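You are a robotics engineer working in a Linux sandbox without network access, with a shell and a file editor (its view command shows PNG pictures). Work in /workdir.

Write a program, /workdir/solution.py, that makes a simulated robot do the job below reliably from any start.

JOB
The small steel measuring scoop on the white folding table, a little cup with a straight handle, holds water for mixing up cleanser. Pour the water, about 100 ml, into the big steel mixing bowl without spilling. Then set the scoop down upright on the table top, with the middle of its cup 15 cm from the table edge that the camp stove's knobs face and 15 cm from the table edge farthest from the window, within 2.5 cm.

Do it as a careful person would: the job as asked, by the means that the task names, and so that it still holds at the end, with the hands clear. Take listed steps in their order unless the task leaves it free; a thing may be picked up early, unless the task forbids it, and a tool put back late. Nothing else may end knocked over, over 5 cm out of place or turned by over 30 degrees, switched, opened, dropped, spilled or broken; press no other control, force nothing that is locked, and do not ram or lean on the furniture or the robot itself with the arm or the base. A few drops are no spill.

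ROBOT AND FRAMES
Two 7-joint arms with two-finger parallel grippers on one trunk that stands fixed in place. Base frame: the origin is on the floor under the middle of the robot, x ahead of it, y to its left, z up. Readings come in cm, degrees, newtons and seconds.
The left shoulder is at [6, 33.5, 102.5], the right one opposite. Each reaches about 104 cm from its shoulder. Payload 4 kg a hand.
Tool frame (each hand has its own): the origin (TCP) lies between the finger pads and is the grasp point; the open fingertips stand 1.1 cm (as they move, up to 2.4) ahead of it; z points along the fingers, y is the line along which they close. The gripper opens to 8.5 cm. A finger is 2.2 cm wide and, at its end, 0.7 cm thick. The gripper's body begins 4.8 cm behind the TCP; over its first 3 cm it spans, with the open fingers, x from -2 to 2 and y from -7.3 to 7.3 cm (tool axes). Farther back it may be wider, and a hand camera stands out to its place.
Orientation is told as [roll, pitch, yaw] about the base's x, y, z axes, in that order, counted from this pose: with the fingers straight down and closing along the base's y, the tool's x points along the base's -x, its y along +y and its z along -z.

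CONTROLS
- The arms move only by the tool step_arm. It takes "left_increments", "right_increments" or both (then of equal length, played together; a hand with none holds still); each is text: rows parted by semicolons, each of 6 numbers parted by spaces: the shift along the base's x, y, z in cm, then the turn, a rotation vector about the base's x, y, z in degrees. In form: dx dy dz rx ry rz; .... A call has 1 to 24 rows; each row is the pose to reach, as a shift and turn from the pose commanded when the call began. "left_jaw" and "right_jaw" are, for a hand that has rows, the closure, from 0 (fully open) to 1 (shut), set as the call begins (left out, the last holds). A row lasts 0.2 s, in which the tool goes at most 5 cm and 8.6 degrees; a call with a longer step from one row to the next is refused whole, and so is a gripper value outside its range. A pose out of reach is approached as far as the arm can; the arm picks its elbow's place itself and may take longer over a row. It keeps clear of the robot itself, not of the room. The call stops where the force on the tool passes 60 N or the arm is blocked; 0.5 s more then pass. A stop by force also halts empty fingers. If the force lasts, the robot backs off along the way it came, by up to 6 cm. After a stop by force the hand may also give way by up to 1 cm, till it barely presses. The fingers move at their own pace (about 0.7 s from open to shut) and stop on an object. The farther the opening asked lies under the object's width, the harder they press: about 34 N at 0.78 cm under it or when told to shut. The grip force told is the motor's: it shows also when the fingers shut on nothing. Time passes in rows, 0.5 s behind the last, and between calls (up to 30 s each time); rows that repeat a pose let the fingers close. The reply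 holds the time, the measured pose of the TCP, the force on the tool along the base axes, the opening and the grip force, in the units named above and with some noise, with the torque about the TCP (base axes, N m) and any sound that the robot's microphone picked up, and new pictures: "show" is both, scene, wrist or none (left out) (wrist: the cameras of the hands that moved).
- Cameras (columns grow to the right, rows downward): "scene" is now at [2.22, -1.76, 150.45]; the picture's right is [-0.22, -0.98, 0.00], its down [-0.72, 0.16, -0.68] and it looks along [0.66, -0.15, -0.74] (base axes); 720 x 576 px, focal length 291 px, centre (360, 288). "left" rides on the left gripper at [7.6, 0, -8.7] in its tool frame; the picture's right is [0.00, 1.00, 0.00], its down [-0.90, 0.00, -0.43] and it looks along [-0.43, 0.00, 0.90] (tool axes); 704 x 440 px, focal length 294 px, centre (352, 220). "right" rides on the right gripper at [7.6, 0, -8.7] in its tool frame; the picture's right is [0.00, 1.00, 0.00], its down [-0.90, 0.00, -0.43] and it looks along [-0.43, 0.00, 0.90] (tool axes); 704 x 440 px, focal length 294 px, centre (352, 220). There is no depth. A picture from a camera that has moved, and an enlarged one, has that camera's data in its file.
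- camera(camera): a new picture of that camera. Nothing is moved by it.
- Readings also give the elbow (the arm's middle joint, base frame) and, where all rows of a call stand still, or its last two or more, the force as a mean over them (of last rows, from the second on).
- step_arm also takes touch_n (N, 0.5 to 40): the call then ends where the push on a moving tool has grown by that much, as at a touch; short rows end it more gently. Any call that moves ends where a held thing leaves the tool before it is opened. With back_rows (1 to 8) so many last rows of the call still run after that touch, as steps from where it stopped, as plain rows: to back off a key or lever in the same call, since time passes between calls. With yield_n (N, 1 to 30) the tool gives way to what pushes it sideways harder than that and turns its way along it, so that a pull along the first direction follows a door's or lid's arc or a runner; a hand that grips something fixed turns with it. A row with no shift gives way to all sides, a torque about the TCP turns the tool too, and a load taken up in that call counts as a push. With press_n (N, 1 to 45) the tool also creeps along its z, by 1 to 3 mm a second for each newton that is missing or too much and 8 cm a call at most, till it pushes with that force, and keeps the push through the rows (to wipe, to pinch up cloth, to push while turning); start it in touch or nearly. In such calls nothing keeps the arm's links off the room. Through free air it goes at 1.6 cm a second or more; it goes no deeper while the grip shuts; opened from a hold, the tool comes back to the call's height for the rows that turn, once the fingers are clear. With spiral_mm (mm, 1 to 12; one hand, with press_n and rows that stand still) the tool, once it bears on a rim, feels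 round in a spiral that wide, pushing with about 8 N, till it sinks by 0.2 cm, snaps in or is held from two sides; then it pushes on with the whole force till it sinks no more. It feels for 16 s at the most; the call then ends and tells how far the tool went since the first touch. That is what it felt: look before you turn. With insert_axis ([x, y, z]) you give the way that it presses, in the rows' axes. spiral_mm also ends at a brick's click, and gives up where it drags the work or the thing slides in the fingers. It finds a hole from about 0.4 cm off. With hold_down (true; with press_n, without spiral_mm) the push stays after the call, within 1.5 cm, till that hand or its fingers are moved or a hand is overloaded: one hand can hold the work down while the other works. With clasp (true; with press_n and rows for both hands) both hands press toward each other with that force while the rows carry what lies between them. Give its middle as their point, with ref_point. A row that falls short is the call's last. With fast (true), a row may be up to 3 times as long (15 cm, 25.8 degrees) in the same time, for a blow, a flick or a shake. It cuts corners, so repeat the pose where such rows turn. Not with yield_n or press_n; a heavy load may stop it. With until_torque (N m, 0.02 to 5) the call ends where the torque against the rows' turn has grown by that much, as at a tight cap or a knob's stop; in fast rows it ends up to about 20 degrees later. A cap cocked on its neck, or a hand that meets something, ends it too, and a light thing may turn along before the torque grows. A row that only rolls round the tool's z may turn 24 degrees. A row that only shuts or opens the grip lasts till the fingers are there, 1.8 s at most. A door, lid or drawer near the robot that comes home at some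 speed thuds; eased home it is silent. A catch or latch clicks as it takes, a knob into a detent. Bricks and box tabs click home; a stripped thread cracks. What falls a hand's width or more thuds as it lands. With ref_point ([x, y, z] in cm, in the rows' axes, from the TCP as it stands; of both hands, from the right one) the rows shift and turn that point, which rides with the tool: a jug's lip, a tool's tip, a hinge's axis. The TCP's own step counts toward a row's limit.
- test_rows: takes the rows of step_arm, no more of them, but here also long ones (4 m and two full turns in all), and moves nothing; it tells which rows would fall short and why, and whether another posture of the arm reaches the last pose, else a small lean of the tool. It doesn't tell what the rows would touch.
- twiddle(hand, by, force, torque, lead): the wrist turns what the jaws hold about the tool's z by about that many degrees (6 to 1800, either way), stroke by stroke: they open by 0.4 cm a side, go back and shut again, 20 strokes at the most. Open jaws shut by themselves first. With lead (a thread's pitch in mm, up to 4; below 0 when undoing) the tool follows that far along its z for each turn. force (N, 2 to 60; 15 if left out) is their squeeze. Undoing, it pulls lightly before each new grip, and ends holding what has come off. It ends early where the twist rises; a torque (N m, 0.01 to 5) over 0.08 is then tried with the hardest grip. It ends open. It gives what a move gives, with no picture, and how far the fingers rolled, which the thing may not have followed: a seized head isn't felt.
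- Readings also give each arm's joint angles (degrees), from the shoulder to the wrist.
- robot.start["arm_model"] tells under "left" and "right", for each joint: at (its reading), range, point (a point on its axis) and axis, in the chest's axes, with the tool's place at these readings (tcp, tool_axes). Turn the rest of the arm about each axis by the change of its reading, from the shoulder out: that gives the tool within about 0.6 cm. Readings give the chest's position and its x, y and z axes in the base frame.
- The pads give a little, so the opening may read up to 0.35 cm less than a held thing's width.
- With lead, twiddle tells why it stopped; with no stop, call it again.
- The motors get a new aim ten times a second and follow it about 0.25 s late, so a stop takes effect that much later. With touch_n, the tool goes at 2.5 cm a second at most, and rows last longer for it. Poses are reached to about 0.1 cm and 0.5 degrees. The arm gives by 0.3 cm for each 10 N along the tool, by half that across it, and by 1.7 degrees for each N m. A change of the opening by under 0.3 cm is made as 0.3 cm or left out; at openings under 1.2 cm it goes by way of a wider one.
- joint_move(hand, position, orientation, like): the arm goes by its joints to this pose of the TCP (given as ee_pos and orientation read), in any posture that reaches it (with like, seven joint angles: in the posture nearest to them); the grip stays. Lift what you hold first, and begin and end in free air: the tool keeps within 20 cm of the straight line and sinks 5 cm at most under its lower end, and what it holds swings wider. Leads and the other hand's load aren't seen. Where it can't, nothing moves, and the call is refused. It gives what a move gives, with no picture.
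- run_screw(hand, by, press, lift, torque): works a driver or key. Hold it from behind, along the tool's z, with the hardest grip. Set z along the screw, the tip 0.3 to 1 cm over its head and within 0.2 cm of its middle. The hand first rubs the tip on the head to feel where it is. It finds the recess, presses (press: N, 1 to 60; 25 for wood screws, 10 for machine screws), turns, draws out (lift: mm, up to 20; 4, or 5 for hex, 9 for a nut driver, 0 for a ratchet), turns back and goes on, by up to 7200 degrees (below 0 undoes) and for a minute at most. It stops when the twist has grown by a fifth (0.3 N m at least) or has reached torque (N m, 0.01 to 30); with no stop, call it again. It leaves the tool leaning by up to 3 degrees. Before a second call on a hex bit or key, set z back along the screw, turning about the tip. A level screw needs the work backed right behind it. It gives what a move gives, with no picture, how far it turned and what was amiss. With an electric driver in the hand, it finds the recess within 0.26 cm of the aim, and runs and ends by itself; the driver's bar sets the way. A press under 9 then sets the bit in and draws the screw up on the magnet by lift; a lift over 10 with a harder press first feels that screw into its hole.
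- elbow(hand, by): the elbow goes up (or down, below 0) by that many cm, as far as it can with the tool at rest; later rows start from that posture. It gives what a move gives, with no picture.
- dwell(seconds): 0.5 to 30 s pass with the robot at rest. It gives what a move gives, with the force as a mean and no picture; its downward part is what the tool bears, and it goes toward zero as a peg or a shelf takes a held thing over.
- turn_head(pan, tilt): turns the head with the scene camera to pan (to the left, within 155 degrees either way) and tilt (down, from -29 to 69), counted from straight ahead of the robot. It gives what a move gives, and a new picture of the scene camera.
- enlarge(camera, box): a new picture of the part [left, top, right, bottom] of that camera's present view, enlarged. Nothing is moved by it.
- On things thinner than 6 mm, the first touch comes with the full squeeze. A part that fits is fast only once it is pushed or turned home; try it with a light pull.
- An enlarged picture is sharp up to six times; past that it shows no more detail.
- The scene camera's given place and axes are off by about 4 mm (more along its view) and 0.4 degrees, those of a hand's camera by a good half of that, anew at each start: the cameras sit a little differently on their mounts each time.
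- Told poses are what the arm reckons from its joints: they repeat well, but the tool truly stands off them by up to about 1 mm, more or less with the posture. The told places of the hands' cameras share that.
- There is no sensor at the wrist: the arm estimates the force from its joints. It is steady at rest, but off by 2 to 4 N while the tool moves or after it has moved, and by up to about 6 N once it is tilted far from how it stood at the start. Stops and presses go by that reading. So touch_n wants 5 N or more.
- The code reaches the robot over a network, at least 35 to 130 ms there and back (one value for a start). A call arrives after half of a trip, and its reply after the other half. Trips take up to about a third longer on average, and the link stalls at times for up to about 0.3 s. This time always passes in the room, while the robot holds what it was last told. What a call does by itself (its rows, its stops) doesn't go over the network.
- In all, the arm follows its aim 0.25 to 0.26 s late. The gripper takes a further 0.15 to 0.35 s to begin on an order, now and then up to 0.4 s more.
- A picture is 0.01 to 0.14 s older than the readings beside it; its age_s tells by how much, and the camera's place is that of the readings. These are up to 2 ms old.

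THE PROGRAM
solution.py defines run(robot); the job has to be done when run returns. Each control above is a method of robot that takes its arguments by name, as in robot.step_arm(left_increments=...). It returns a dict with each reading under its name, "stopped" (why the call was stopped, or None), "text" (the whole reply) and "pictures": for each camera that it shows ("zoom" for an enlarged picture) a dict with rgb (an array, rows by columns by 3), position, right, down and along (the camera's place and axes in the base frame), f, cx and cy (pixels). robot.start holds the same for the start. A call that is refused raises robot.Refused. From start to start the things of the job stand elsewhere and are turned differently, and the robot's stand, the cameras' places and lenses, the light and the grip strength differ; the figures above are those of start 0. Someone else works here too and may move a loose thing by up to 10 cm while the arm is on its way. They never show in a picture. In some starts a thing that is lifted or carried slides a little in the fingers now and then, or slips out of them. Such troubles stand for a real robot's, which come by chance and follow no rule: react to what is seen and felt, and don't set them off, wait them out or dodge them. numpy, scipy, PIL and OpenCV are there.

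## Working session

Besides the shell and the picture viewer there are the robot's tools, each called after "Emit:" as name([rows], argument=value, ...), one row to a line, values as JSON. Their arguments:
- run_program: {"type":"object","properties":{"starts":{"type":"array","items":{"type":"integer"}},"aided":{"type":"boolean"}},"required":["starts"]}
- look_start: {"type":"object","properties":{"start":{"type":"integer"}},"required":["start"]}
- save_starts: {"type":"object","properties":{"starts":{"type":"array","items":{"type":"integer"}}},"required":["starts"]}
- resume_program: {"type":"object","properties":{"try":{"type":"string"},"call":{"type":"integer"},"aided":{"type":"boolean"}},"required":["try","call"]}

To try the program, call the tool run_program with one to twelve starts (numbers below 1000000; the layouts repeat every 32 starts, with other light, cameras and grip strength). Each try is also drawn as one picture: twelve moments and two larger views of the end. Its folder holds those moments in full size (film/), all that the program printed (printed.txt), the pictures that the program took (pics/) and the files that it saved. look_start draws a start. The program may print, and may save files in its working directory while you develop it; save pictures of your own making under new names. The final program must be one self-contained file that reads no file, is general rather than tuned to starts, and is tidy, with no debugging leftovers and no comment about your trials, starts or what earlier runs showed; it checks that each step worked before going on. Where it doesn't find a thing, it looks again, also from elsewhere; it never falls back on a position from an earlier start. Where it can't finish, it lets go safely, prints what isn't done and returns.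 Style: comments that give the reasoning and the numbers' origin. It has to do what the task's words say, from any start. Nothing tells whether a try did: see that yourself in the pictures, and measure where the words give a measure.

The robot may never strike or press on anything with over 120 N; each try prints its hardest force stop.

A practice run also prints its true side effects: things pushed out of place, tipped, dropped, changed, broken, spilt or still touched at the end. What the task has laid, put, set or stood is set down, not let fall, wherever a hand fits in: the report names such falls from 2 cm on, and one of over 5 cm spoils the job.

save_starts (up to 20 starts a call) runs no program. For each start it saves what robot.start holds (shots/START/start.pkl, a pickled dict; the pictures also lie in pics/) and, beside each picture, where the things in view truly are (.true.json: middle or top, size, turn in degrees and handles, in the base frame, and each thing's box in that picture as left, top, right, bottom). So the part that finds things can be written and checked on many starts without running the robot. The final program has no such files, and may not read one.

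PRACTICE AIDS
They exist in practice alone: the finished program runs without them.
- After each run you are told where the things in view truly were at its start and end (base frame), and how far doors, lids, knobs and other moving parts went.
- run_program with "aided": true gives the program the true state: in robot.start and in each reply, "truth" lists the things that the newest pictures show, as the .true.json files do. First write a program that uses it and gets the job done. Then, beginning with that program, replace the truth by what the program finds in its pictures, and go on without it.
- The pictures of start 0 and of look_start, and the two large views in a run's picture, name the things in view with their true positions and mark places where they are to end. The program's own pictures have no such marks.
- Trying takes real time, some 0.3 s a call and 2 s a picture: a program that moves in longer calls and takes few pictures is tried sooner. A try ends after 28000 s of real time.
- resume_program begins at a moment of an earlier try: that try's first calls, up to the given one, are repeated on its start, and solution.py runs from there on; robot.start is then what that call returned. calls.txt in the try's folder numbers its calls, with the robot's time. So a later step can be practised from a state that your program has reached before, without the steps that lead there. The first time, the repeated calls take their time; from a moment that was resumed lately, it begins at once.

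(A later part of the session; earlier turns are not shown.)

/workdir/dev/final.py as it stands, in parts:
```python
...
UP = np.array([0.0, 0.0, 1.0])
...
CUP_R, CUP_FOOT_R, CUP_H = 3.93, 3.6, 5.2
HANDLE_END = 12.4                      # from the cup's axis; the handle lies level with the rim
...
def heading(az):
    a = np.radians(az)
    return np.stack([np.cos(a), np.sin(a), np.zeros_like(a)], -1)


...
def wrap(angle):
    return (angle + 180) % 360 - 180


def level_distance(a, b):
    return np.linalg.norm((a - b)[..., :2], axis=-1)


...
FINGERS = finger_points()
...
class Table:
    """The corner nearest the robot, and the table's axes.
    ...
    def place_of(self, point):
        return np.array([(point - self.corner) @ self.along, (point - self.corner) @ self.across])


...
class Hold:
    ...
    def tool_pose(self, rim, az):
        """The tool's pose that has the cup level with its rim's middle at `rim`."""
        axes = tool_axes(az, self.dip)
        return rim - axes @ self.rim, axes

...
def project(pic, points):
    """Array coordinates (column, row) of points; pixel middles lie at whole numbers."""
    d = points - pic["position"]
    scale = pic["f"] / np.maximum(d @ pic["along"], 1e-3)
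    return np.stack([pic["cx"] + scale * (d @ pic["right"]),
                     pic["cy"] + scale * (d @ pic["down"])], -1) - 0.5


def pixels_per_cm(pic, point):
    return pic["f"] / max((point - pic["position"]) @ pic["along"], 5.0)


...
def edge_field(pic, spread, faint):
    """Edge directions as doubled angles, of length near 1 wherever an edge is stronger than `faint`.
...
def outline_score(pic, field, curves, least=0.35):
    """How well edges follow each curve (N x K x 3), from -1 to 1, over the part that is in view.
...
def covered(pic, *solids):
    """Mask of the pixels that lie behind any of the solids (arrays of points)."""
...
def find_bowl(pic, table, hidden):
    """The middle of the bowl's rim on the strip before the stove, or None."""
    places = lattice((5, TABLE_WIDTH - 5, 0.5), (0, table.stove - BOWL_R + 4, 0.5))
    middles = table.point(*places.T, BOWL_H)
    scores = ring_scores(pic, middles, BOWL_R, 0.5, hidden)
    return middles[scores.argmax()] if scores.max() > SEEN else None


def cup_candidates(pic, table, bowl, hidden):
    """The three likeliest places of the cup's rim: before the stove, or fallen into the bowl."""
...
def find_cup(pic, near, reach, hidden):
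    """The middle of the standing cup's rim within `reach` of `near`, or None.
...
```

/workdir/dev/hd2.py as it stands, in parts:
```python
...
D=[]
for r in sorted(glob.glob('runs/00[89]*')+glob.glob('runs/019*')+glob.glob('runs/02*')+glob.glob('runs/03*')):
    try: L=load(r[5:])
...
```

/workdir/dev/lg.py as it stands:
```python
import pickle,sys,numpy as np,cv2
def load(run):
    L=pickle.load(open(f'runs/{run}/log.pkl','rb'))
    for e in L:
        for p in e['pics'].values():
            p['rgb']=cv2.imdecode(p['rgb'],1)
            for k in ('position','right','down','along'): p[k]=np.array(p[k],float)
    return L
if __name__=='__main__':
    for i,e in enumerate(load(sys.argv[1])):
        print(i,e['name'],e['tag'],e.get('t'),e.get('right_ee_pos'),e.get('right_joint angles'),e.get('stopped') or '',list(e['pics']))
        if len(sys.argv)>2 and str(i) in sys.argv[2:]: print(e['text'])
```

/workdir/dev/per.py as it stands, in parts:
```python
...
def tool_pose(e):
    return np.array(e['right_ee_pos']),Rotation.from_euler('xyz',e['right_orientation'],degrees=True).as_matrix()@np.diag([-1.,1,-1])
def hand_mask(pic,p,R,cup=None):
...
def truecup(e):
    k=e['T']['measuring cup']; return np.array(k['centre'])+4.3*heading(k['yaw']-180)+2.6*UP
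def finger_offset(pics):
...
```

View /workdir/dev/v_b.png

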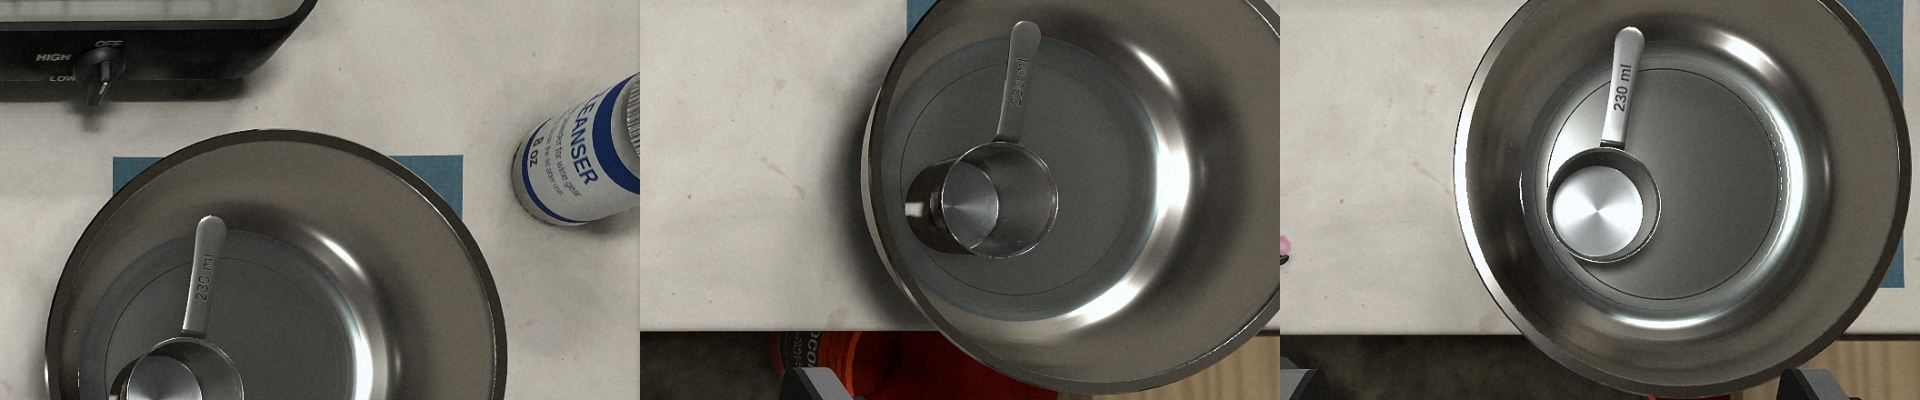

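```bash
cd /workdir && cat > dev/hn.py <<'E'
import sys,pickle,glob; sys.path.insert(0,'dev')
import numpy as np, cv2
from final import *
from lg import load
from per import tool_pose,truecup
import os
if not os.path.exists('dev/hn.pkl'):
  Z=[]
  for r in sorted(glob.glob('runs/00[89]*')+glob.glob('runs/019*')+glob.glob('runs/02[0157]*')):
    L=load(r[5:]); last=None
    for i,e in enumerate(L):
        if e.get('right_ee_pos'): last=e
        if 'zoom' in e['pics'] and e['T']['measuring cup']:
            z=e['pics']['zoom']; p,R=tool_pose(last); tc=truecup(e); c=e['T']['measuring cup']
            hz=covered(z,*[p+FINGERS[FINGERS[:,1]*s>0]@R.T for s in(1,-1)])
            w=project(z,tc); 
            if c['tilt']<12 and 100<w[0]<600 and 100<w[1]<340:
                cup=find_cup(z,np.array([*np.round(tc[:2]*2)/2,79.6 if tc[2]>79.5 else 79.2]),3.5,hz)
                if cup is not None: Z.append((r[5:],i,z,cup,c['yaw'],True))
                else: print('no cup',r,i)
            # false places
            T=Table(**e['state']['table']); mid=z['position']+(z['along']+z['right']*(352-z['cx'])/z['f']+z['down']*(220-z['cy'])/z['f'])*1
            d=mid-z['position']; q=z['position']+d*(79.2-z['position'][2])/d[2]
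            if level_distance(q,tc)>6:
                cup=find_cup(z,q,3.5,hz)
                Z.append((r[5:],i,z,q if cup is None else cup,None,cup is not None))
  pickle.dump(Z,open('dev/hn.pkl','wb'))
Z=pickle.load(open('dev/hn.pkl','rb'))
def fh(pic,cup,spread,faint,shifts):
    field = edge_field(pic, spread * pixels_per_cm(pic, cup), faint)
    az = np.arange(360.0)
    out, half = np.linspace(CUP_R + 0.9, HANDLE_END - 1.1, 30), np.linspace(0.8, 1.0, 30)
    spine = cup - 0.2 * UP + out[:, None] * heading(az)[:, None]
    across=heading(az + 90)[:, None]
    scores=np.max([np.minimum(*[outline_score(pic, field, spine + (sh+s*half[:,None]) * across, 0.7) for s in (1, -1)]) for sh in shifts],0)
    best = sum(np.roll(scores, k) for k in range(-2, 3)).argmax()
    return az[best],scores[best]
for P in ((0.12,0.012,[0]),(0.12,0.012,[-.3,0,.3]),(0.2,0.012,[0]),(0.2,0.008,[0]),(0.25,0.008,[0])):
    pos=[];neg=[]
    for r,i,z,cup,yaw,ring in Z:
        a,s=fh(z,cup,*P)
        if yaw is None: neg.append((round(s,2),ring))
        else: pos.append((round(s,2),round(abs(wrap(a-yaw))),r,i))
    pos.sort(); print(P,len(pos),'low',pos[:5],'maxerr',max(p[1] for p in pos),'\n   neg',sorted(neg)[::-1][:8])
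E
python3 dev/hn.py | sed 's/np.float[0-9]*//g'
```

```text
(0.12, 0.012, [0]) 100 low [((0.43), 0, '021_start50', 47), ((0.59), 1, '021_start50', 43), ((0.6), 1, '021_start50', 52), ((0.65), 0, '009_start13', 72), ((0.66), 1, '021_start43', 73)] maxerr 2 
   neg [((0.7), False), ((0.7), False), ((0.68), False), ((0.67), False), ((0.67), False), ((0.67), False), ((0.65), False), ((0.65), False)]
(0.12, 0.012, [-0.3, 0, 0.3]) 100 low [((0.43), 0, '021_start50', 47), ((0.59), 1, '021_start50', 43), ((0.65), 0, '009_start13', 72), ((0.66), 1, '021_start43', 73), ((0.68), 2, '021_start43', 37)] maxerr 2 
   neg [((0.7), False), ((0.7), False), ((0.68), False), ((0.68), False), ((0.66), False), ((0.66), False), ((0.66), False), ((0.65), False)]
(0.2, 0.012, [0]) 100 low [((0.35), 1, '021_start50', 47), ((0.47), 0, '021_start50', 43), ((0.54), 0, '009_start13', 72), ((0.55), 2, '021_start43', 37), ((0.59), 0, '009_start13', 59)] maxerr 2 
   neg [((0.71), False), ((0.71), False), ((0.71), False), ((0.7), False), ((0.7), False), ((0.7), False), ((0.7), False), ((0.7), False)]
(0.2, 0.008, [0]) 100 low [((0.4), 1, '021_start50', 47), ((0.52), 0, '021_start50', 43), ((0.62), 2, '021_start43', 37), ((0.64), 1, '021_start43', 73), ((0.67), 1, '009_start13', 72)] maxerr 2 
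   neg [((0.75), False), ((0.75), False), ((0.74), False), ((0.74), False), ((0.74), False), ((0.74), False), ((0.73), False), ((0.73), False)]
(0.25, 0.008, [0]) 100 low [((0.35), 1, '021_start50', 47), ((0.44), 0, '021_start50', 43), ((0.51), 1, '021_start43', 37), ((0.57), 1, '021_start43', 73), ((0.63), 1, '009_start13', 72)] maxerr 15 
   neg [((0.75), False), ((0.75), False), ((0.75), False), ((0.75), False), ((0.75), False), ((0.74), False), ((0.74), False), ((0.74), False)]
```

```bash
cd /workdir && sed -i 's/^for P in .*/for P in ((0.12,0.012,[0]),(0.12,0.006,[0]),(0.08,0.012,[0]),(0.08,0.006,[0]),(0.08,0.006,[-.2,0,.2]),(0.05,0.006,[-.3,-.15,0,.15,.3]),(0.12,0.003,[0])):/; s/sorted(neg)\[::-1\]\[:8\]/sorted(n[0] for n in neg if n[1])[::-1][:8]/' dev/hn.py && python3 dev/hn.py | sed 's/np.float[0-9]*//g'
```

```text
(0.12, 0.012, [0]) 100 low [((0.43), 0, '021_start50', 47), ((0.59), 1, '021_start50', 43), ((0.6), 1, '021_start50', 52), ((0.65), 0, '009_start13', 72), ((0.66), 1, '021_start43', 73)] maxerr 2 
   neg []
(0.12, 0.006, [0]) 100 low [((0.5), 0, '021_start50', 47), ((0.58), 0, '021_start50', 43), ((0.64), 1, '021_start50', 52), ((0.67), 1, '021_start43', 37), ((0.7), 1, '021_start43', 73)] maxerr 1 
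   neg []
(0.08, 0.012, [0]) 100 low [((0.43), 0, '021_start50', 47), ((0.49), 0, '021_start50', 43), ((0.51), 1, '021_start50', 52), ((0.53), 1, '021_start43', 37), ((0.59), 1, '021_start43', 73)] maxerr 1 
   neg []
(0.08, 0.006, [0]) 100 low [((0.51), 0, '021_start50', 47), ((0.56), 0, '021_start50', 43), ((0.56), 1, '021_start50', 52), ((0.63), 1, '021_start43', 73), ((0.65), 1, '021_start43', 37)] maxerr 1 
   neg []
(0.08, 0.006, [-0.2, 0, 0.2]) 100 low [((0.51), 0, '021_start50', 47), ((0.67), 1, '021_start50', 43), ((0.68), 0, '021_start43', 73), ((0.82), 2, '021_start43', 37), ((0.84), 1, '021_start49', 7)] maxerr 2 
   neg []
(0.05, 0.006, [-0.3, -0.15, 0, 0.15, 0.3]) 100 low [((0.49), 0, '021_start50', 47), ((0.56), 1, '021_start50', 43), ((0.68), 0, '021_start43', 73), ((0.7), 2, '021_start43', 37), ((0.78), 1, '021_start49', 7)] maxerr 2 
   neg []
(0.12, 0.003, [0]) 100 low [((0.53), 0, '021_start50', 47), ((0.6), 0, '021_start50', 43), ((0.65), 1, '021_start50', 52), ((0.71), 1, '021_start43', 37), ((0.71), 1, '021_start43', 73)] maxerr 1 
   neg []
```

```bash
cd /workdir && cat > dev/hn2.py <<'E'
# false cups: 2nd/3rd candidates in every overlook picture, judged in a (synthetically) enlarged picture
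import sys,pickle,glob; sys.path.insert(0,'dev')
import numpy as np, cv2
from final import *
from lg import load
from per import tool_pose,truecup
from multiprocessing import Pool
def fh(pic,cup,spread,faint,shifts):
    field = edge_field(pic, spread * pixels_per_cm(pic, cup), faint)
    az = np.arange(360.0)
    out, half = np.linspace(CUP_R + 0.9, HANDLE_END - 1.1, 30), np.linspace(0.8, 1.0, 30)
    spine = cup - 0.2 * UP + out[:, None] * heading(az)[:, None]
    across=heading(az + 90)[:, None]
    scores=np.max([np.minimum(*[outline_score(pic, field, spine + (sh+s*half[:,None]) * across, 0.7) for s in (1, -1)]) for sh in shifts],0)
    best = sum(np.roll(scores, k) for k in range(-2, 3)).argmax()
    return round(float(scores[best]),2)
def zoom(pic,point,reach):
    size=np.array(pic['rgb'].shape[1::-1]); half=size/2*min(1,2*reach*pixels_per_cm(pic,point)/size[1]); m=np.clip(project(pic,point),half,size-half)
    l,t,r,b=[int(x) for x in (*(m-half),*(m+half))]; k=704/(r-l)
    return {**pic,'rgb':cv2.resize(pic['rgb'][t:b,l:r],None,fx=k,fy=k,interpolation=cv2.INTER_CUBIC),'f':pic['f']*k,'cx':(pic['cx']-l)*k,'cy':(pic['cy']-t)*k}
def one(r):
    L=load(r[5:]); last=None; out=[]
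    for i,e in enumerate(L):
        if e.get('right_ee_pos'): last=e
        if e['name']=='camera' and e['tag'].endswith('survey'):
            pic=e['pics']['right']; T=Table(**e['state']['table']); p,R=tool_pose(last); hide=lambda z:covered(z,*[p+FINGERS[FINGERS[:,1]*s>0]@R.T for s in(1,-1)])
            bowl=find_bowl(pic,T,hide(pic))
            if bowl is None: continue
            for k,near in enumerate(cup_candidates(pic,T,bowl,hide(pic))):
                if level_distance(near,truecup(e))<4: continue
                z=zoom(pic,near,13.9); c=find_cup(z,near,3.5,hide(z))
                if c is not None: out.append((r[5:],i,k,np.round(T.place_of(c)).tolist(),fh(z,c,0.12,0.012,[0]),fh(z,c,0.08,0.006,[-.2,0,.2])))
    return out
if __name__=='__main__':
    with Pool(2) as p: O=sum(p.map(one,sorted(glob.glob('runs/019*')+glob.glob('runs/021*'))),[])
    print(len(O)); [print(o) for o in sorted(O,key=lambda o:-o[-1])[:14]]
E
python3 dev/hn2.py
```

```text
31
('019_start13', 47, 1, [80.0, 27.0], 0.2, 0.28)
('021_start48', 47, 1, [81.0, 28.0], 0.2, 0.25)
('021_start64', 47, 0, [80.0, 27.0], 0.18, 0.23)
('021_start44', 47, 1, [80.0, 27.0], 0.15, 0.22)
('021_start42', 47, 1, [81.0, 28.0], 0.17, 0.21)
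('019_start39', 47, 2, [80.0, 27.0], 0.17, 0.2)
('019_start45', 47, 0, [81.0, 28.0], 0.12, 0.17)
('021_start47', 28, 1, [80.0, 27.0], 0.13, 0.16)
('021_start49', 47, 1, [80.0, 27.0], 0.1, 0.16)
('021_start41', 47, 0, [82.0, 28.0], 0.13, 0.14)
('021_start43', 35, 0, [83.0, 28.0], 0.0, 0.11)
('019_start37', 47, 1, [82.0, 28.0], 0.02, 0.1)
('019_start4', 42, 0, [80.0, 27.0], 0.01, 0.1)
('021_start47', 69, 1, [81.0, 28.0], 0.0, 0.08)
```

```bash
cd /workdir; wc -l dev/final.py; sed -n 1,330p dev/final.py
```

```text
923 dev/final.py
"""Pour the scoop's water into the mixing bowl, then stand the scoop on its spot.

The head camera finds the table's near corner. The right hand's camera then finds the table's
edges, the stove, the bowl and the scoop, and checks every step. The scoop is taken round its cup:
its handle is thin and flat, and the water's weight on that lever would turn it in the pads.

Lengths are in cm and angles in degrees, in the base frame unless said otherwise.
"""
import itertools
from dataclasses import dataclass, replace

import cv2
import numpy as np
from scipy.spatial.transform import Rotation

UP = np.array([0.0, 0.0, 1.0])

# Measured sizes of the things. Their places all come from the pictures.
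TABLE_Z = 74.0
TABLE_WIDTH = 88.0
CUP_R, CUP_FOOT_R, CUP_H = 3.93, 3.6, 5.2
HANDLE_END = 12.4                      # from the cup's axis; the handle lies level with the rim
BOWL_R, BOWL_H = 14.3, 7.7
BOWL_MOUTH_R = 13.0                    # inside the rim's flange
BOWL_FLOOR_R, BOWL_FLOOR_H = 10.0, 0.4
STOVE_H, KNOB_H, KNOB_OUT = 10.0, 7.0, 2.3
POT_SETBACK = 3.5                      # the pot and the wind shields begin this far behind the front

GOAL = 15.0                            # from both edges, as the job says
GOAL_SLACK = 1.5                       # the job's 2.5 cm less 1 cm for the camera's error

# From the robot's description.
SHOULDER = np.array([6.0, -33.5, 102.5])
HAND_CAMERA = np.array([7.6, 0.0, -8.7])
TOOL_DOWN = np.diag([-1.0, 1.0, -1.0])  # the tool's axes at roll = pitch = yaw = 0
FULL_OPENING = 8.5
PALM_EDGE = np.array([2.0, 0.0, -4.8])  # the palm hides what lies below this in the hand's picture
WRIST_BACK = 31.0                      # TCP to wrist, by the arm model
EASY_REACH = 67.0                      # shoulder to wrist; the arm is straight at 73.5
ELBOW_UP = [5, 18, -20, 82, 0, 60, 20]  # a posture with every joint far from its ends
PARK = np.array([30.0, 48.0, 118.0])   # the left hand: by its shoulder, off the table and the view

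# The rim's middle lies this far ahead of and above the TCP in the grip: as deep as the palm
# (4.8 cm behind the TCP) allows, so that the cup can slide by 3.5 cm before it leaves the pads.
GRIP = np.array([1.0, 0.0, -2.2])
HELD_WIDTH = (7.5, 8.1)                # the cup's 7.7 to 7.9 cm, less the pads' give
HEADROOM = 2.0                         # over the bowl's rim; no more, as low falls splash least
CARRY_Z = TABLE_Z + BOWL_H + HEADROOM + CUP_H
FULL_TIP = 108.0                       # well past level, so that the last of the water runs out
SEEN = 0.6                             # an outline that is there scores about 0.8, clutter up to 0.5


class Trouble(Exception):
    """The job cannot go on."""


class Dropped(Exception):
    """The scoop is not, or no longer, in the fingers."""


# ---------------------------------------------------------------- geometry

def heading(az):
    a = np.radians(az)
    return np.stack([np.cos(a), np.sin(a), np.zeros_like(a)], -1)


def azimuth(v):
    return np.degrees(np.arctan2(v[1], v[0]))


def wrap(angle):
    return (angle + 180) % 360 - 180


def level_distance(a, b):
    return np.linalg.norm((a - b)[..., :2], axis=-1)


def at_height(point, z):
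    return np.array([point[0], point[1], z])


def turn(axis, angle):
    return Rotation.from_rotvec(np.radians(angle) * axis).as_matrix()


def turn_between(start, end):
    return Rotation.from_matrix(end @ start.T).as_rotvec(degrees=True)


def tool_axes(az, dip):
    """Fingers pointing toward `az` and `dip` below level, closing level, the camera on top."""
    c, s = np.cos(np.radians(dip)), np.sin(np.radians(dip))
    z, x = c * heading(az) - s * UP, s * heading(az) + c * UP
    return np.column_stack([x, np.cross(z, x), z])


def lattice(*ranges):
    """All combinations of the (first, last, step) ranges."""
    axes = np.meshgrid(*[np.arange(a, b + 1e-6, step) for a, b, step in ranges], indexing="ij")
    return np.stack(axes, -1).reshape(-1, len(ranges))


def outside(*gaps):
    """Distance to a solid, given the distances beyond each of its faces; below 0 inside."""
    gaps = np.array(gaps)
    return np.where(gaps.max(0) > 0, np.linalg.norm(np.maximum(gaps, 0), axis=0), gaps.max(0))


def finger_points():
    """The open fingers in the tool frame: 4.26 cm from the middle, widening to 7.3 at the knuckles."""
    back = np.linspace(-1.1, 8.7, 21)
    outer = np.interp(back, [-1.1, 0.5, 2, 3.7, 8.7], [5, 5.3, 6, 7.3, 7])
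    wide = np.interp(back, [-1.1, 2, 3.7], [1.1, 1.35, 1.95])
    return np.array([(i * w, side * y, -b) for b, o, w in zip(back, outer, wide)
                     for y in np.linspace(4.26, o, 3) for i in (-1, 0, 1) for side in (-1, 1)])


def box_points(middle, half):
    return np.array(middle) + lattice(*[(-h, h, h / 2) for h in half])


CIRCLE = heading(np.arange(0, 360, 6.0))
FINGERS = finger_points()
HAND = np.vstack([FINGERS,
                  box_points((-5.1, 0, -9.5), (1.4, 2.1, 2.3)),    # the housing under the palm
                  box_points((8.1, 0, -9.8), (2.4, 2.1, 2.0)),     # the camera
                  box_points((5.8, 0, -16.5), (2.0, 4.7, 1.5)),    # the module behind it
                  box_points((0, 0, -18), (4.5, 4.5, 9.0))])       # the wrist


@dataclass
class Table:
    """The corner nearest the robot, and the table's axes.

    `along` runs on the edge that the knobs face, toward the window; `across` runs on the edge
    farthest from the window, toward the stove, whose front stands `stove` cm in.
    """
    corner: np.ndarray
    az: float
    stove: float = np.inf

    @property
    def along(self):
        return heading(self.az)

    @property
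    def across(self):
        return heading(self.az + 90)

    def point(self, u, v, height=0.0):
        return (self.corner + np.multiply.outer(u, self.along) + np.multiply.outer(v, self.across)
                + height * UP)

    def place_of(self, point):
        return np.array([(point - self.corner) @ self.along, (point - self.corner) @ self.across])


@dataclass
class Scene:
    """The middles of the cup's and the bowl's rims, and where the scoop's handle points."""
    cup: np.ndarray
    handle: float
    bowl: np.ndarray


@dataclass
class Hold:
    """How the scoop sits in the hand."""
    rim: np.ndarray        # the rim's middle in the tool frame
    dip: float             # the tool's dip at which the cup is level
    handle: float          # the handle's direction, counted from the tool's

    @classmethod
    def planned(cls, dip, handle):
        return cls(GRIP, dip, handle)

    def tool_pose(self, rim, az):
        """The tool's pose that has the cup level with its rim's middle at `rim`."""
        axes = tool_axes(az, self.dip)
        return rim - axes @ self.rim, axes

    def outline(self):
        """The rim, the foot and the handle's end in the tool frame."""
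        points = np.vstack([CUP_R * CIRCLE, CUP_FOOT_R * CIRCLE - CUP_H * UP,
                            HANDLE_END * heading(self.handle)])
        return self.rim + points @ tool_axes(0, self.dip)


# ---------------------------------------------------------------- pictures

def project(pic, points):
    """Array coordinates (column, row) of points; pixel middles lie at whole numbers."""
    d = points - pic["position"]
    scale = pic["f"] / np.maximum(d @ pic["along"], 1e-3)
    return np.stack([pic["cx"] + scale * (d @ pic["right"]),
                     pic["cy"] + scale * (d @ pic["down"])], -1) - 0.5


def pixels_per_cm(pic, point):
    return pic["f"] / max((point - pic["position"]) @ pic["along"], 5.0)


def lookup(image, where):
    """The image's values at a 2-D array of coordinates; NaN outside the picture."""
    where = np.clip(where, -10, 3000).astype(np.float32)
    return cv2.remap(image, where[..., 0], where[..., 1], cv2.INTER_LINEAR,
                     borderMode=cv2.BORDER_CONSTANT, borderValue=[np.nan] * 3)


def sample(pic, image, points):
    return lookup(image, project(pic, points))


def blur(image, sigma):
    return cv2.GaussianBlur(image.astype(np.float32), (0, 0), sigma)


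def whiteness(pic):
    """The weakest colour channel: high on the white top, low on wood, floor, towel and stove."""
    return blur(pic["rgb"].min(2), 0.9)


def edge_field(pic, spread, faint):
    """Edge directions as doubled angles, of length near 1 wherever an edge is stronger than `faint`.

    Polished steel is darker than its surroundings in one light and brighter in the next, so only
    an edge's direction counts, not its sign; the logarithm takes the exposure out.
    """
    gy, gx = np.gradient(np.log(blur(pic["rgb"], 0.8) + 25), axis=(0, 1))
    cos, sin, power = (blur(a.mean(2), spread)
                       for a in (gx * gx - gy * gy, 2 * gx * gy, gx * gx + gy * gy))
    return np.dstack([cos, sin]) / (power + faint ** 2)[..., None]


def outline_score(pic, field, curves, least=0.35):
    """How well edges follow each curve (N x K x 3), from -1 to 1, over the part that is in view.

    A curve of which less than the share `least` is in view loses in proportion.
    """
    scores = []
    for part in np.array_split(curves, len(curves) // 4000 + 1):
        where = project(pic, part)
        tangent = np.gradient(where, axis=1)
        way = (tangent[..., 0] + 1j * tangent[..., 1]) ** 2
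        way /= abs(way) + 1e-9
        edges = lookup(field, where)
        fit = -(edges[..., 0] * way.real + edges[..., 1] * way.imag)
        scores.append(np.nansum(fit, 1) / np.maximum(np.isfinite(fit).sum(1), least * fit.shape[1]))
    return np.concatenate(scores)


def ring_scores(pic, middles, radius, step, hidden):
    """Scores of level rings about `middles`; edges are spread to bridge the `step` between them."""
    spread = 0.5 * step * pic["f"] / (pic["position"][2] - middles[0, 2])
    field = edge_field(pic, max(spread, 0.7), 0.03)
    field[hidden] = np.nan
    return outline_score(pic, field, middles[:, None] + radius * CIRCLE)


def covered(pic, *solids):
    """Mask of the pixels that lie behind any of the solids (arrays of points)."""
    mask = np.zeros(pic["rgb"].shape[:2], np.uint8)
    for points in solids:
        ahead = points[(points - pic["position"]) @ pic["along"] > 1]
        cv2.fillConvexPoly(mask, cv2.convexHull(project(pic, ahead).astype(np.int32)), 1)
    return cv2.dilate(mask, np.ones((9, 9), np.uint8)) > 0


def robust_fit(terms, values, first, last):
    """Least squares that drops outliers as its tolerance shrinks from `first` to `last`."""
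    weight = np.ones(len(values))
    for tolerance in np.geomspace(first, last, 10):
        x = np.linalg.lstsq(terms * weight[:, None], values * weight, rcond=None)[0]
        miss = terms @ x - values
        weight = 1 / np.sqrt(1 + (miss / tolerance) ** 4)
    return x, abs(miss) < 3 * last


def find_corner(pic):
    """The white top's corner that points at the robot, to about 2 cm and 3 degrees; or None."""
    image = np.log(whiteness(pic) + 15)
    span = np.arange(-45, 100.0)
    best, found = 0.45, None      # two clean edges score 0.8, the cap on each step below
    for az in np.arange(-90, 1, 3.0):
        frame = Table(TABLE_Z * UP, az)
        top = sample(pic, image, frame.point(span[:, None], span[None, :]))
        legs = []
        for view in (top, top.T):
            # A rise to white that lasts, averaged over the 25 cm of edge after the rounded corner.
            rise = np.zeros_like(view)
            rise[:, 3:-3] = (np.minimum(view[:, 4:-2], view[:, 6:])
                             - np.maximum(view[:, 2:-4], view[:, :-6]))
            total = np.cumsum(np.clip(np.nan_to_num(rise), -0.3, 0.8), 0)
            leg = np.zeros_like(view)
            leg[:-28] = (total[28:] - total[3:-25]) / 25
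            legs.append(leg)
        score = np.minimum(legs[0], legs[1].T)
        i, j = np.unravel_index(score.argmax(), score.shape)
        if score[i, j] > best:
            best, found = score[i, j], Table(frame.point(span[i], span[j]), az)
    return found


def measure_table(pic, table):
    """Fit the two edges and the stove's front, or return None.

    The camera has to be over the table: from outside, the top's white side would pass for top.
    """
    image = whiteness(pic)
    front, side = np.arange(4, 45.0), np.arange(4, 30.0)
    on_front = np.arange(len(front) + len(side)) < len(front)
    terms = np.column_stack([~on_front, on_front, np.r_[front, -side]]).astype(float)
    for reach in (5, 2, 1):
        inward = np.arange(-reach, reach, 0.05)
        cuts = sample(pic, image, np.vstack([table.point(front[:, None], inward[None]),
                                             table.point(inward[None], side[:, None])]))
        rise = np.nan_to_num(cuts[:, 8:] - cuts[:, :-8])
        clear = rise.max(1) > 30      # grey levels: far over the grain, far under white against floor
        if clear.sum() < 20:
            return None
        (du, dv, daz), good = robust_fit(terms[clear], inward[rise.argmax(1) + 4][clear], reach, 0.1)
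        table = Table(table.point(du, dv), table.az + np.degrees(daz))
    if min(good[on_front[clear]].sum(), good[~on_front[clear]].sum()) < 12:
        return None
    # The black stove ends the white strip. That it runs along this edge shows which edge is which.
    depth = np.arange(GOAL, TABLE_WIDTH / 2, 0.25)
    cuts = sample(pic, image, table.point(front[:, None], depth[None]))
    profile = np.median(np.nan_to_num(cuts, nan=255), 0)
```

```bash
cd /workdir; sed -n 330,640p dev/final.py
```

```text
    profile = np.median(np.nan_to_num(cuts, nan=255), 0)
    dark = profile < 0.45 * profile[0]
    return replace(table, stove=depth[dark.argmax()]) if dark.any() else None


def find_bowl(pic, table, hidden):
    """The middle of the bowl's rim on the strip before the stove, or None."""
    places = lattice((5, TABLE_WIDTH - 5, 0.5), (0, table.stove - BOWL_R + 4, 0.5))
    middles = table.point(*places.T, BOWL_H)
    scores = ring_scores(pic, middles, BOWL_R, 0.5, hidden)
    return middles[scores.argmax()] if scores.max() > SEEN else None


def cup_candidates(pic, table, bowl, hidden):
    """The three likeliest places of the cup's rim: before the stove, or fallen into the bowl."""
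    places = lattice((1, TABLE_WIDTH - 1, 0.25), (1, table.stove - 2, 0.25))
    middles = table.point(*places.T, CUP_H)
    out = level_distance(middles, bowl)
    middles = np.vstack([middles[out > BOWL_R], middles[out < BOWL_FLOOR_R - 2] + BOWL_FLOOR_H * UP])
    scores = ring_scores(pic, middles, CUP_R, 0.25, hidden)
    for _ in range(3):
        best = middles[scores.argmax()]
        yield best
        scores[level_distance(middles, best) < CUP_R] = -1


def find_cup(pic, near, reach, hidden):
    """The middle of the standing cup's rim within `reach` of `near`, or None.

    Only an upright cup shows a ring of this size at this height.
    """
    middles = near + lattice((-reach, reach, 0.1), (-reach, reach, 0.1), (0, 0, 1))
    scores = ring_scores(pic, middles, CUP_R, 0.1, hidden)
    if scores.max() < SEEN:
        return None
    cup = middles[scores.argmax()]
    image, spokes = blur(pic["rgb"].mean(2), 0.7), heading(np.arange(0, 360, 3.0))
    terms = np.column_stack([spokes[:, :2], np.ones(len(spokes))])
    for band in (0.3, 0.15):
        # The sharpest step on each spoke; the radius is left free, so the rim's thickness cancels.
        out = np.linspace(-band, band, 41)
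        cuts = sample(pic, image, cup + (CUP_R + out)[None, :, None] * spokes[:, None])
        step = np.nan_to_num(abs(cuts[:, 4:] - cuts[:, :-4]))
        (dx, dy, _), _ = robust_fit(terms, out[step.argmax(1) + 2], band, 0.05)
        cup = cup + [dx, dy, 0]
    return cup


def find_handle(pic, cup):
    """The direction in which both edges of a strip 1.6 to 2 cm wide run off the cup, or None."""
    field = edge_field(pic, 0.12 * pixels_per_cm(pic, cup), 0.012)
    az = np.arange(360.0)
    out, half = np.linspace(CUP_R + 0.9, HANDLE_END - 1.1, 30), np.linspace(0.8, 1.0, 30)
    spine = cup - 0.2 * UP + out[:, None] * heading(az)[:, None]
    offset = half[:, None] * heading(az + 90)[:, None]
    scores = np.minimum(*[outline_score(pic, field, spine + s * offset, 0.7) for s in (1, -1)])
    best = sum(np.roll(scores, k) for k in range(-2, 3)).argmax()
    return az[best] if scores[best] > SEEN else None


def finger_offset(pic, tcp, axes):
    """How far along the tool's y the middle between the open fingertips seems to lie.

    The camera's given place is off by about as much as the 0.33 cm that the open fingers leave
    on each side of the cup. The fingertips mirror each other, so their mirror line shows the error.
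    """
    field = edge_field(pic, 0.7, 0.04)
    middle = tcp + 0.3 * axes[:, 2]
    (column, row), scale = project(pic, middle), pixels_per_cm(pic, middle)
    out, rows = np.meshgrid(np.arange(3.8, 6.2, 0.04), row + np.arange(-2, 1.5, 0.04) * scale)
    shifts = np.arange(-0.8, 0.8, 0.01)
    match = []
    for shift in shifts:
        right, left = (lookup(field, np.dstack([column + (shift + s * out) * scale, rows]))
                       for s in (1, -1))
        match.append(np.nansum(right * left * [1, -1]))
    return shifts[np.argmax(match)]


def find_hold(pic, tcp, axes, hold):
    """The hold as the picture shows it, to about 0.5 cm and 5 degrees; or None.

    Between flat pads the cup can only slide in their plane and pivot about the closing line:
    its rim shows the slide, and its floor's place within the rim shows the pivot.
    """
    best = np.array([0, 0, hold.dip])
    for spread, ranges in ((2.5, [(-2, 3.6, 0.15), (-3.2, 2, 0.2), (-25, 25, 5)]),
                           (1.2, [(-0.3, 0.3, 0.05), (-0.4, 0.4, 0.1), (-5, 5, 1)])):
        field = edge_field(pic, spread, 0.02)
        field[int(project(pic, tcp + axes @ PALM_EDGE)[1]):] = np.nan
        tries = best + lattice(*ranges)
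        x, z, dip = tries.T
        c, s, zero = np.cos(np.radians(dip)), np.sin(np.radians(dip)), np.zeros_like(dip)
        up, ahead = np.stack([c, zero, -s], -1)[:, None], np.stack([s, zero, c], -1)[:, None]
        circle = CIRCLE[:, :1] * ahead + CIRCLE[:, 1:2] * [0, 1, 0]
        middle = np.stack([x, zero + hold.rim[1], z], -1)[:, None]
        rim, floor = (outline_score(pic, field, tcp + ring @ axes.T) for ring in
                      (middle + CUP_R * circle, middle - (CUP_H - 0.15) * up + CUP_FOOT_R * circle))
        # The water's edge looks like a rim that has slid down, and the floor may be too dark to
        # tell the pivot: in doubt, the hold is as it was.
        slide = np.hypot(x - hold.rim[0], z - hold.rim[2])
        i = (rim + floor - 0.1 * np.minimum(slide, 2) - 0.005 * abs(dip - hold.dip)).argmax()
        best = tries[i]
    if rim[i] < SEEN:
        return None
    return Hold(np.array([best[0], hold.rim[1], best[1]]), best[2], hold.handle)


def bowl_tint(pic, bowl, hidden):
    """How much bluer the bowl's floor is than its wall. A layer of water adds about 0.08."""
    rgb = pic["rgb"].astype(np.float32) + 5
    tint = np.log(rgb[..., 2] / rgb[..., 0])
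    tint[hidden | (pic["rgb"].max(2) > 235)] = np.nan      # glare has no colour
    means = []
    for radii, depth in ((np.arange(1, 6.5, 0.2), BOWL_H - BOWL_FLOOR_H), (np.arange(12, 12.8, 0.2), 1.3)):
        values = sample(pic, tint, bowl - depth * UP + radii[:, None, None] * CIRCLE)
        means.append(np.nanmedian(values) if np.isfinite(values).any() else np.nan)
    return means[0] - means[1]


# ---------------------------------------------------------------- planning

def bowl_clearance(points, scene):
    """The bowl counts as a solid drum, unless the scoop is in it: then its wall counts as a cone."""
    out, height = level_distance(points, scene.bowl), points[..., 2] - TABLE_Z
    if level_distance(scene.cup, scene.bowl) > BOWL_R:
        return outside(out - BOWL_R, height - BOWL_H)
    wall = np.interp(height, [BOWL_FLOOR_H, BOWL_H], [BOWL_FLOOR_R, BOWL_MOUTH_R])
    return outside(wall - out, height - BOWL_H)


def clearance(points, table, scene):
    """The least distance from the points to the table, stove, pot, bowl and the scoop's handle."""
    behind = (points - table.corner) @ table.across - table.stove
    height = points[..., 2] - TABLE_Z
    out, aside, over = ((points - scene.cup) @ way
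                        for way in (heading(scene.handle), heading(scene.handle + 90), UP))
    return np.min([height + 0.5,      # the table's height is known better than the things' places
                   outside(-behind - KNOB_OUT, height - KNOB_H),
                   outside(-behind, height - STOVE_H),
                   POT_SETBACK - behind,
                   bowl_clearance(points, scene),
                   outside(-out, out - HANDLE_END, abs(aside) - 1, abs(over + 0.2) - 0.2)])


def plan_grips(table, scene):
    """Directions and holds with which the open hand can slide in along its fingers, best first."""
    plans = []
    for az, dip in itertools.product(table.az + 90 + np.arange(-80, 66, 5), range(55, 86, 5)):
        hold = Hold.planned(dip, wrap(scene.handle - az))
        tcp, axes = hold.tool_pose(scene.cup, az)
        swept = HAND - np.array([0, 1, 2, 4, 7, 11])[:, None, None] * UP
        gap = clearance(tcp + swept @ axes.T, table, scene)
        reach = np.linalg.norm(tcp + 10 * UP - WRIST_BACK * axes[:, 2] - SHOULDER)
        # Room comes first, up to 1.2 cm (twice the error of the places). Then: a dip at which the
        # camera looks straight into the cup, an easy reach, and a handle that is out of the way of
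        # pouring to the right, which keeps the right arm's wrist on the side away from the stove.
        cost = (4 * max(0, 1.2 - gap) + abs(dip - 55) / 25 + max(0, reach - EASY_REACH) / 2
                + abs(wrap(az - azimuth(scene.cup - SHOULDER))) / 60
                + (not 40 <= hold.handle % 360 <= 225) + max(0, 40 - abs(hold.handle)) / 20)
        if gap > -0.5:                # the knobs are modelled as one rail, which errs on the safe side
            plans.append((cost, az, hold))
    return [plan[1:] for plan in sorted(plans, key=lambda plan: plan[0])]


def pour_poses(hold, spot, lip_az, tips):
    """Tool poses that tip the cup by `tips` about its lip, which stays over `spot`.

    The lip lies at `lip_az` from the tool's direction, between two fingers, so the water misses
    them. Tipping alone would swing the wrist far round; a turn about the vertical makes up for
    that, so that the hand keeps pointing away from the shoulder, give or take 30 degrees.
    """
    level, hinge = tool_axes(0, hold.dip), heading(lip_az + 90)
    lip = hold.rim + CUP_R * heading(lip_az) @ level
    swing = -30 * np.sign(lip_az) - azimuth(turn(hinge, FULL_TIP) @ level[:, 2])
    points = np.vstack([HAND, hold.outline()]) - lip
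    poses = []
    for tip in tips:
        axes = turn(UP, azimuth(spot - SHOULDER) + swing * tip / FULL_TIP) @ turn(hinge, tip) @ level
        height = HEADROOM - (points @ axes[2]).min()
        poses.append((spot + height * UP - axes @ lip, axes))
    return poses


# ---------------------------------------------------------------- the arm

class Arm:
    """One arm, moved by poses of its tool in the base frame."""

    def __init__(self, robot, hand):
        self.robot, self.hand = robot, hand
        self.read(robot.start)

    def read(self, reply):
        self.tcp = np.array(reply[self.hand + "_ee_pos"], float)
        angles = reply[self.hand + "_orientation"]
        self.axes = Rotation.from_euler("xyz", angles, degrees=True).as_matrix() @ TOOL_DOWN
        self.width = reply[self.hand + "_gripper_width"]
        self.squeeze = reply[self.hand + "_grasp_force"]

    def rows(self, poses):
        text = "; ".join(" ".join(f"{x:.3f}" for x in (*(tcp - self.tcp), *turn_between(self.axes, axes)))
                         for tcp, axes in poses)
        return {self.hand + "_increments": text}

    def is_at(self, tcp, axes):
        return np.linalg.norm(tcp - self.tcp) < 0.8 and np.linalg.norm(turn_between(self.axes, axes)) < 3

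    def reaches(self, poses):
        return "fall short" not in self.robot.test_rows(**self.rows(poses))["text"]

    def play(self, poses, **options):
        """Go through the poses, one a row. False if the arm was stopped or fell short."""
        for first in range(0, len(poses), 24):
            part = poses[first:first + 24]
            reply = self.robot.step_arm(**self.rows(part), **options)
            self.read(reply)
            if reply["stopped"] or not self.is_at(*part[-1]):
                return False
        return True

    def go(self, tcp, axes=None, step=4.0, swing=8.0, **options):
        """Go straight, easing in and out, by at most `step` cm and `swing` degrees a row."""
        shift = tcp - self.tcp
        spin = np.zeros(3) if axes is None else turn_between(self.axes, axes)
        count = int(np.pi / 2 * max(np.linalg.norm(shift) / step, np.linalg.norm(spin) / swing)) + 2
        shares = (1 - np.cos(np.pi * np.arange(1, count + 1) / count)) / 2
        return self.play([(self.tcp + s * shift, turn(spin, s) @ self.axes) for s in shares], **options)

    def go_by_joints(self, tcp, axes, **options):
        angles = Rotation.from_matrix(axes @ TOOL_DOWN).as_euler("xyz", degrees=True)
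        try:
            self.read(self.robot.joint_move(hand=self.hand, position=tcp.tolist(),
                                            orientation=angles.tolist(), **options))
        except self.robot.Refused:
            return False
        return self.is_at(tcp, axes)

    def open_to(self, width):
        self.play([(self.tcp, self.axes)] * 3, **{self.hand + "_jaw": 1 - width / FULL_OPENING})

    def wait(self, seconds):
        self.read(self.robot.dwell(seconds=seconds))

    def look(self):
        return self.robot.camera(camera=self.hand)["pictures"][self.hand]

    def look_closer(self, pic, point, reach):
        """An enlarged picture of what lies within `reach` cm of the point."""
        size = np.array(pic["rgb"].shape[1::-1])
        half = size / 2 * min(1, 2 * reach * pixels_per_cm(pic, point) / size[1])
        middle = np.clip(project(pic, point), half, size - half)
        box = [int(x) for x in (*(middle - half), *(middle + half))]
        return self.robot.enlarge(camera=self.hand, box=box)["pictures"]["zoom"]


# ---------------------------------------------------------------- the job

class Job:
    def __init__(self, robot):
        self.robot = robot
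        self.arm = Arm(robot, "right")
        self.table = self.scene = None
        self.hold = None                  # set while the fingers are shut on the scoop
        self.tipped = self.water_seen = self.placed = False
        self.falls = 0

    # -- looking

    def hidden(self, pic):
        """Mask of the pixels that the fingers and the held scoop cover."""
        if self.hold is None:
            solids = [FINGERS[FINGERS[:, 1] * side > 0] for side in (1, -1)]
        else:
            solids = [np.vstack([FINGERS, self.hold.outline()[:-1]])]
        return covered(pic, *[self.arm.tcp + solid @ self.arm.axes.T for solid in solids])

    def overlook(self, table, along):
        """The pose from which the camera looks straight down on the strip before the stove.

        From 48 cm up it sees about 110 cm along the table; 6 cm in, it is surely over the top and
        the fingers cover only floor. The camera leans 25 degrees to the fingers, hence the dip.
        """
        axes = tool_axes(table.az + 90, 65)
        return table.point(along, 6, 48) - axes @ HAND_CAMERA, axes

    def go_overlook(self, table, along):
        """Go there in the elbow-up posture, from which the grips and the pour are in reach."""
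        tcp, axes = self.overlook(table, along)
        if self.arm.tcp[2] < TABLE_Z + 25:
            self.arm.go(at_height(self.arm.tcp, TABLE_Z + 25))
        return self.arm.go_by_joints(tcp, axes, like=ELBOW_UP) or self.arm.go(tcp, axes)

    def park_left_arm(self):
        left = Arm(self.robot, "left")
        if not (left.go(PARK) or left.go_by_joints(PARK, TOOL_DOWN)):
            raise Trouble("the left arm could not be moved out of the way")

    def find_table(self):
        for pan, tilt in ((0, 52), (25, 52), (-25, 52), (0, 35), (0, 65)):
            rough = find_corner(self.robot.turn_head(pan=pan, tilt=tilt)["pictures"]["scene"])
            if rough is None:
                continue
            for along in (36, 20):
                self.go_overlook(rough, along)
                self.table = measure_table(self.arm.look(), rough)
                if self.table is not None:
                    return
        raise Trouble("the table's corner and the stove were not found")

    def survey(self, views=(36, 22, 50, 12)):
```

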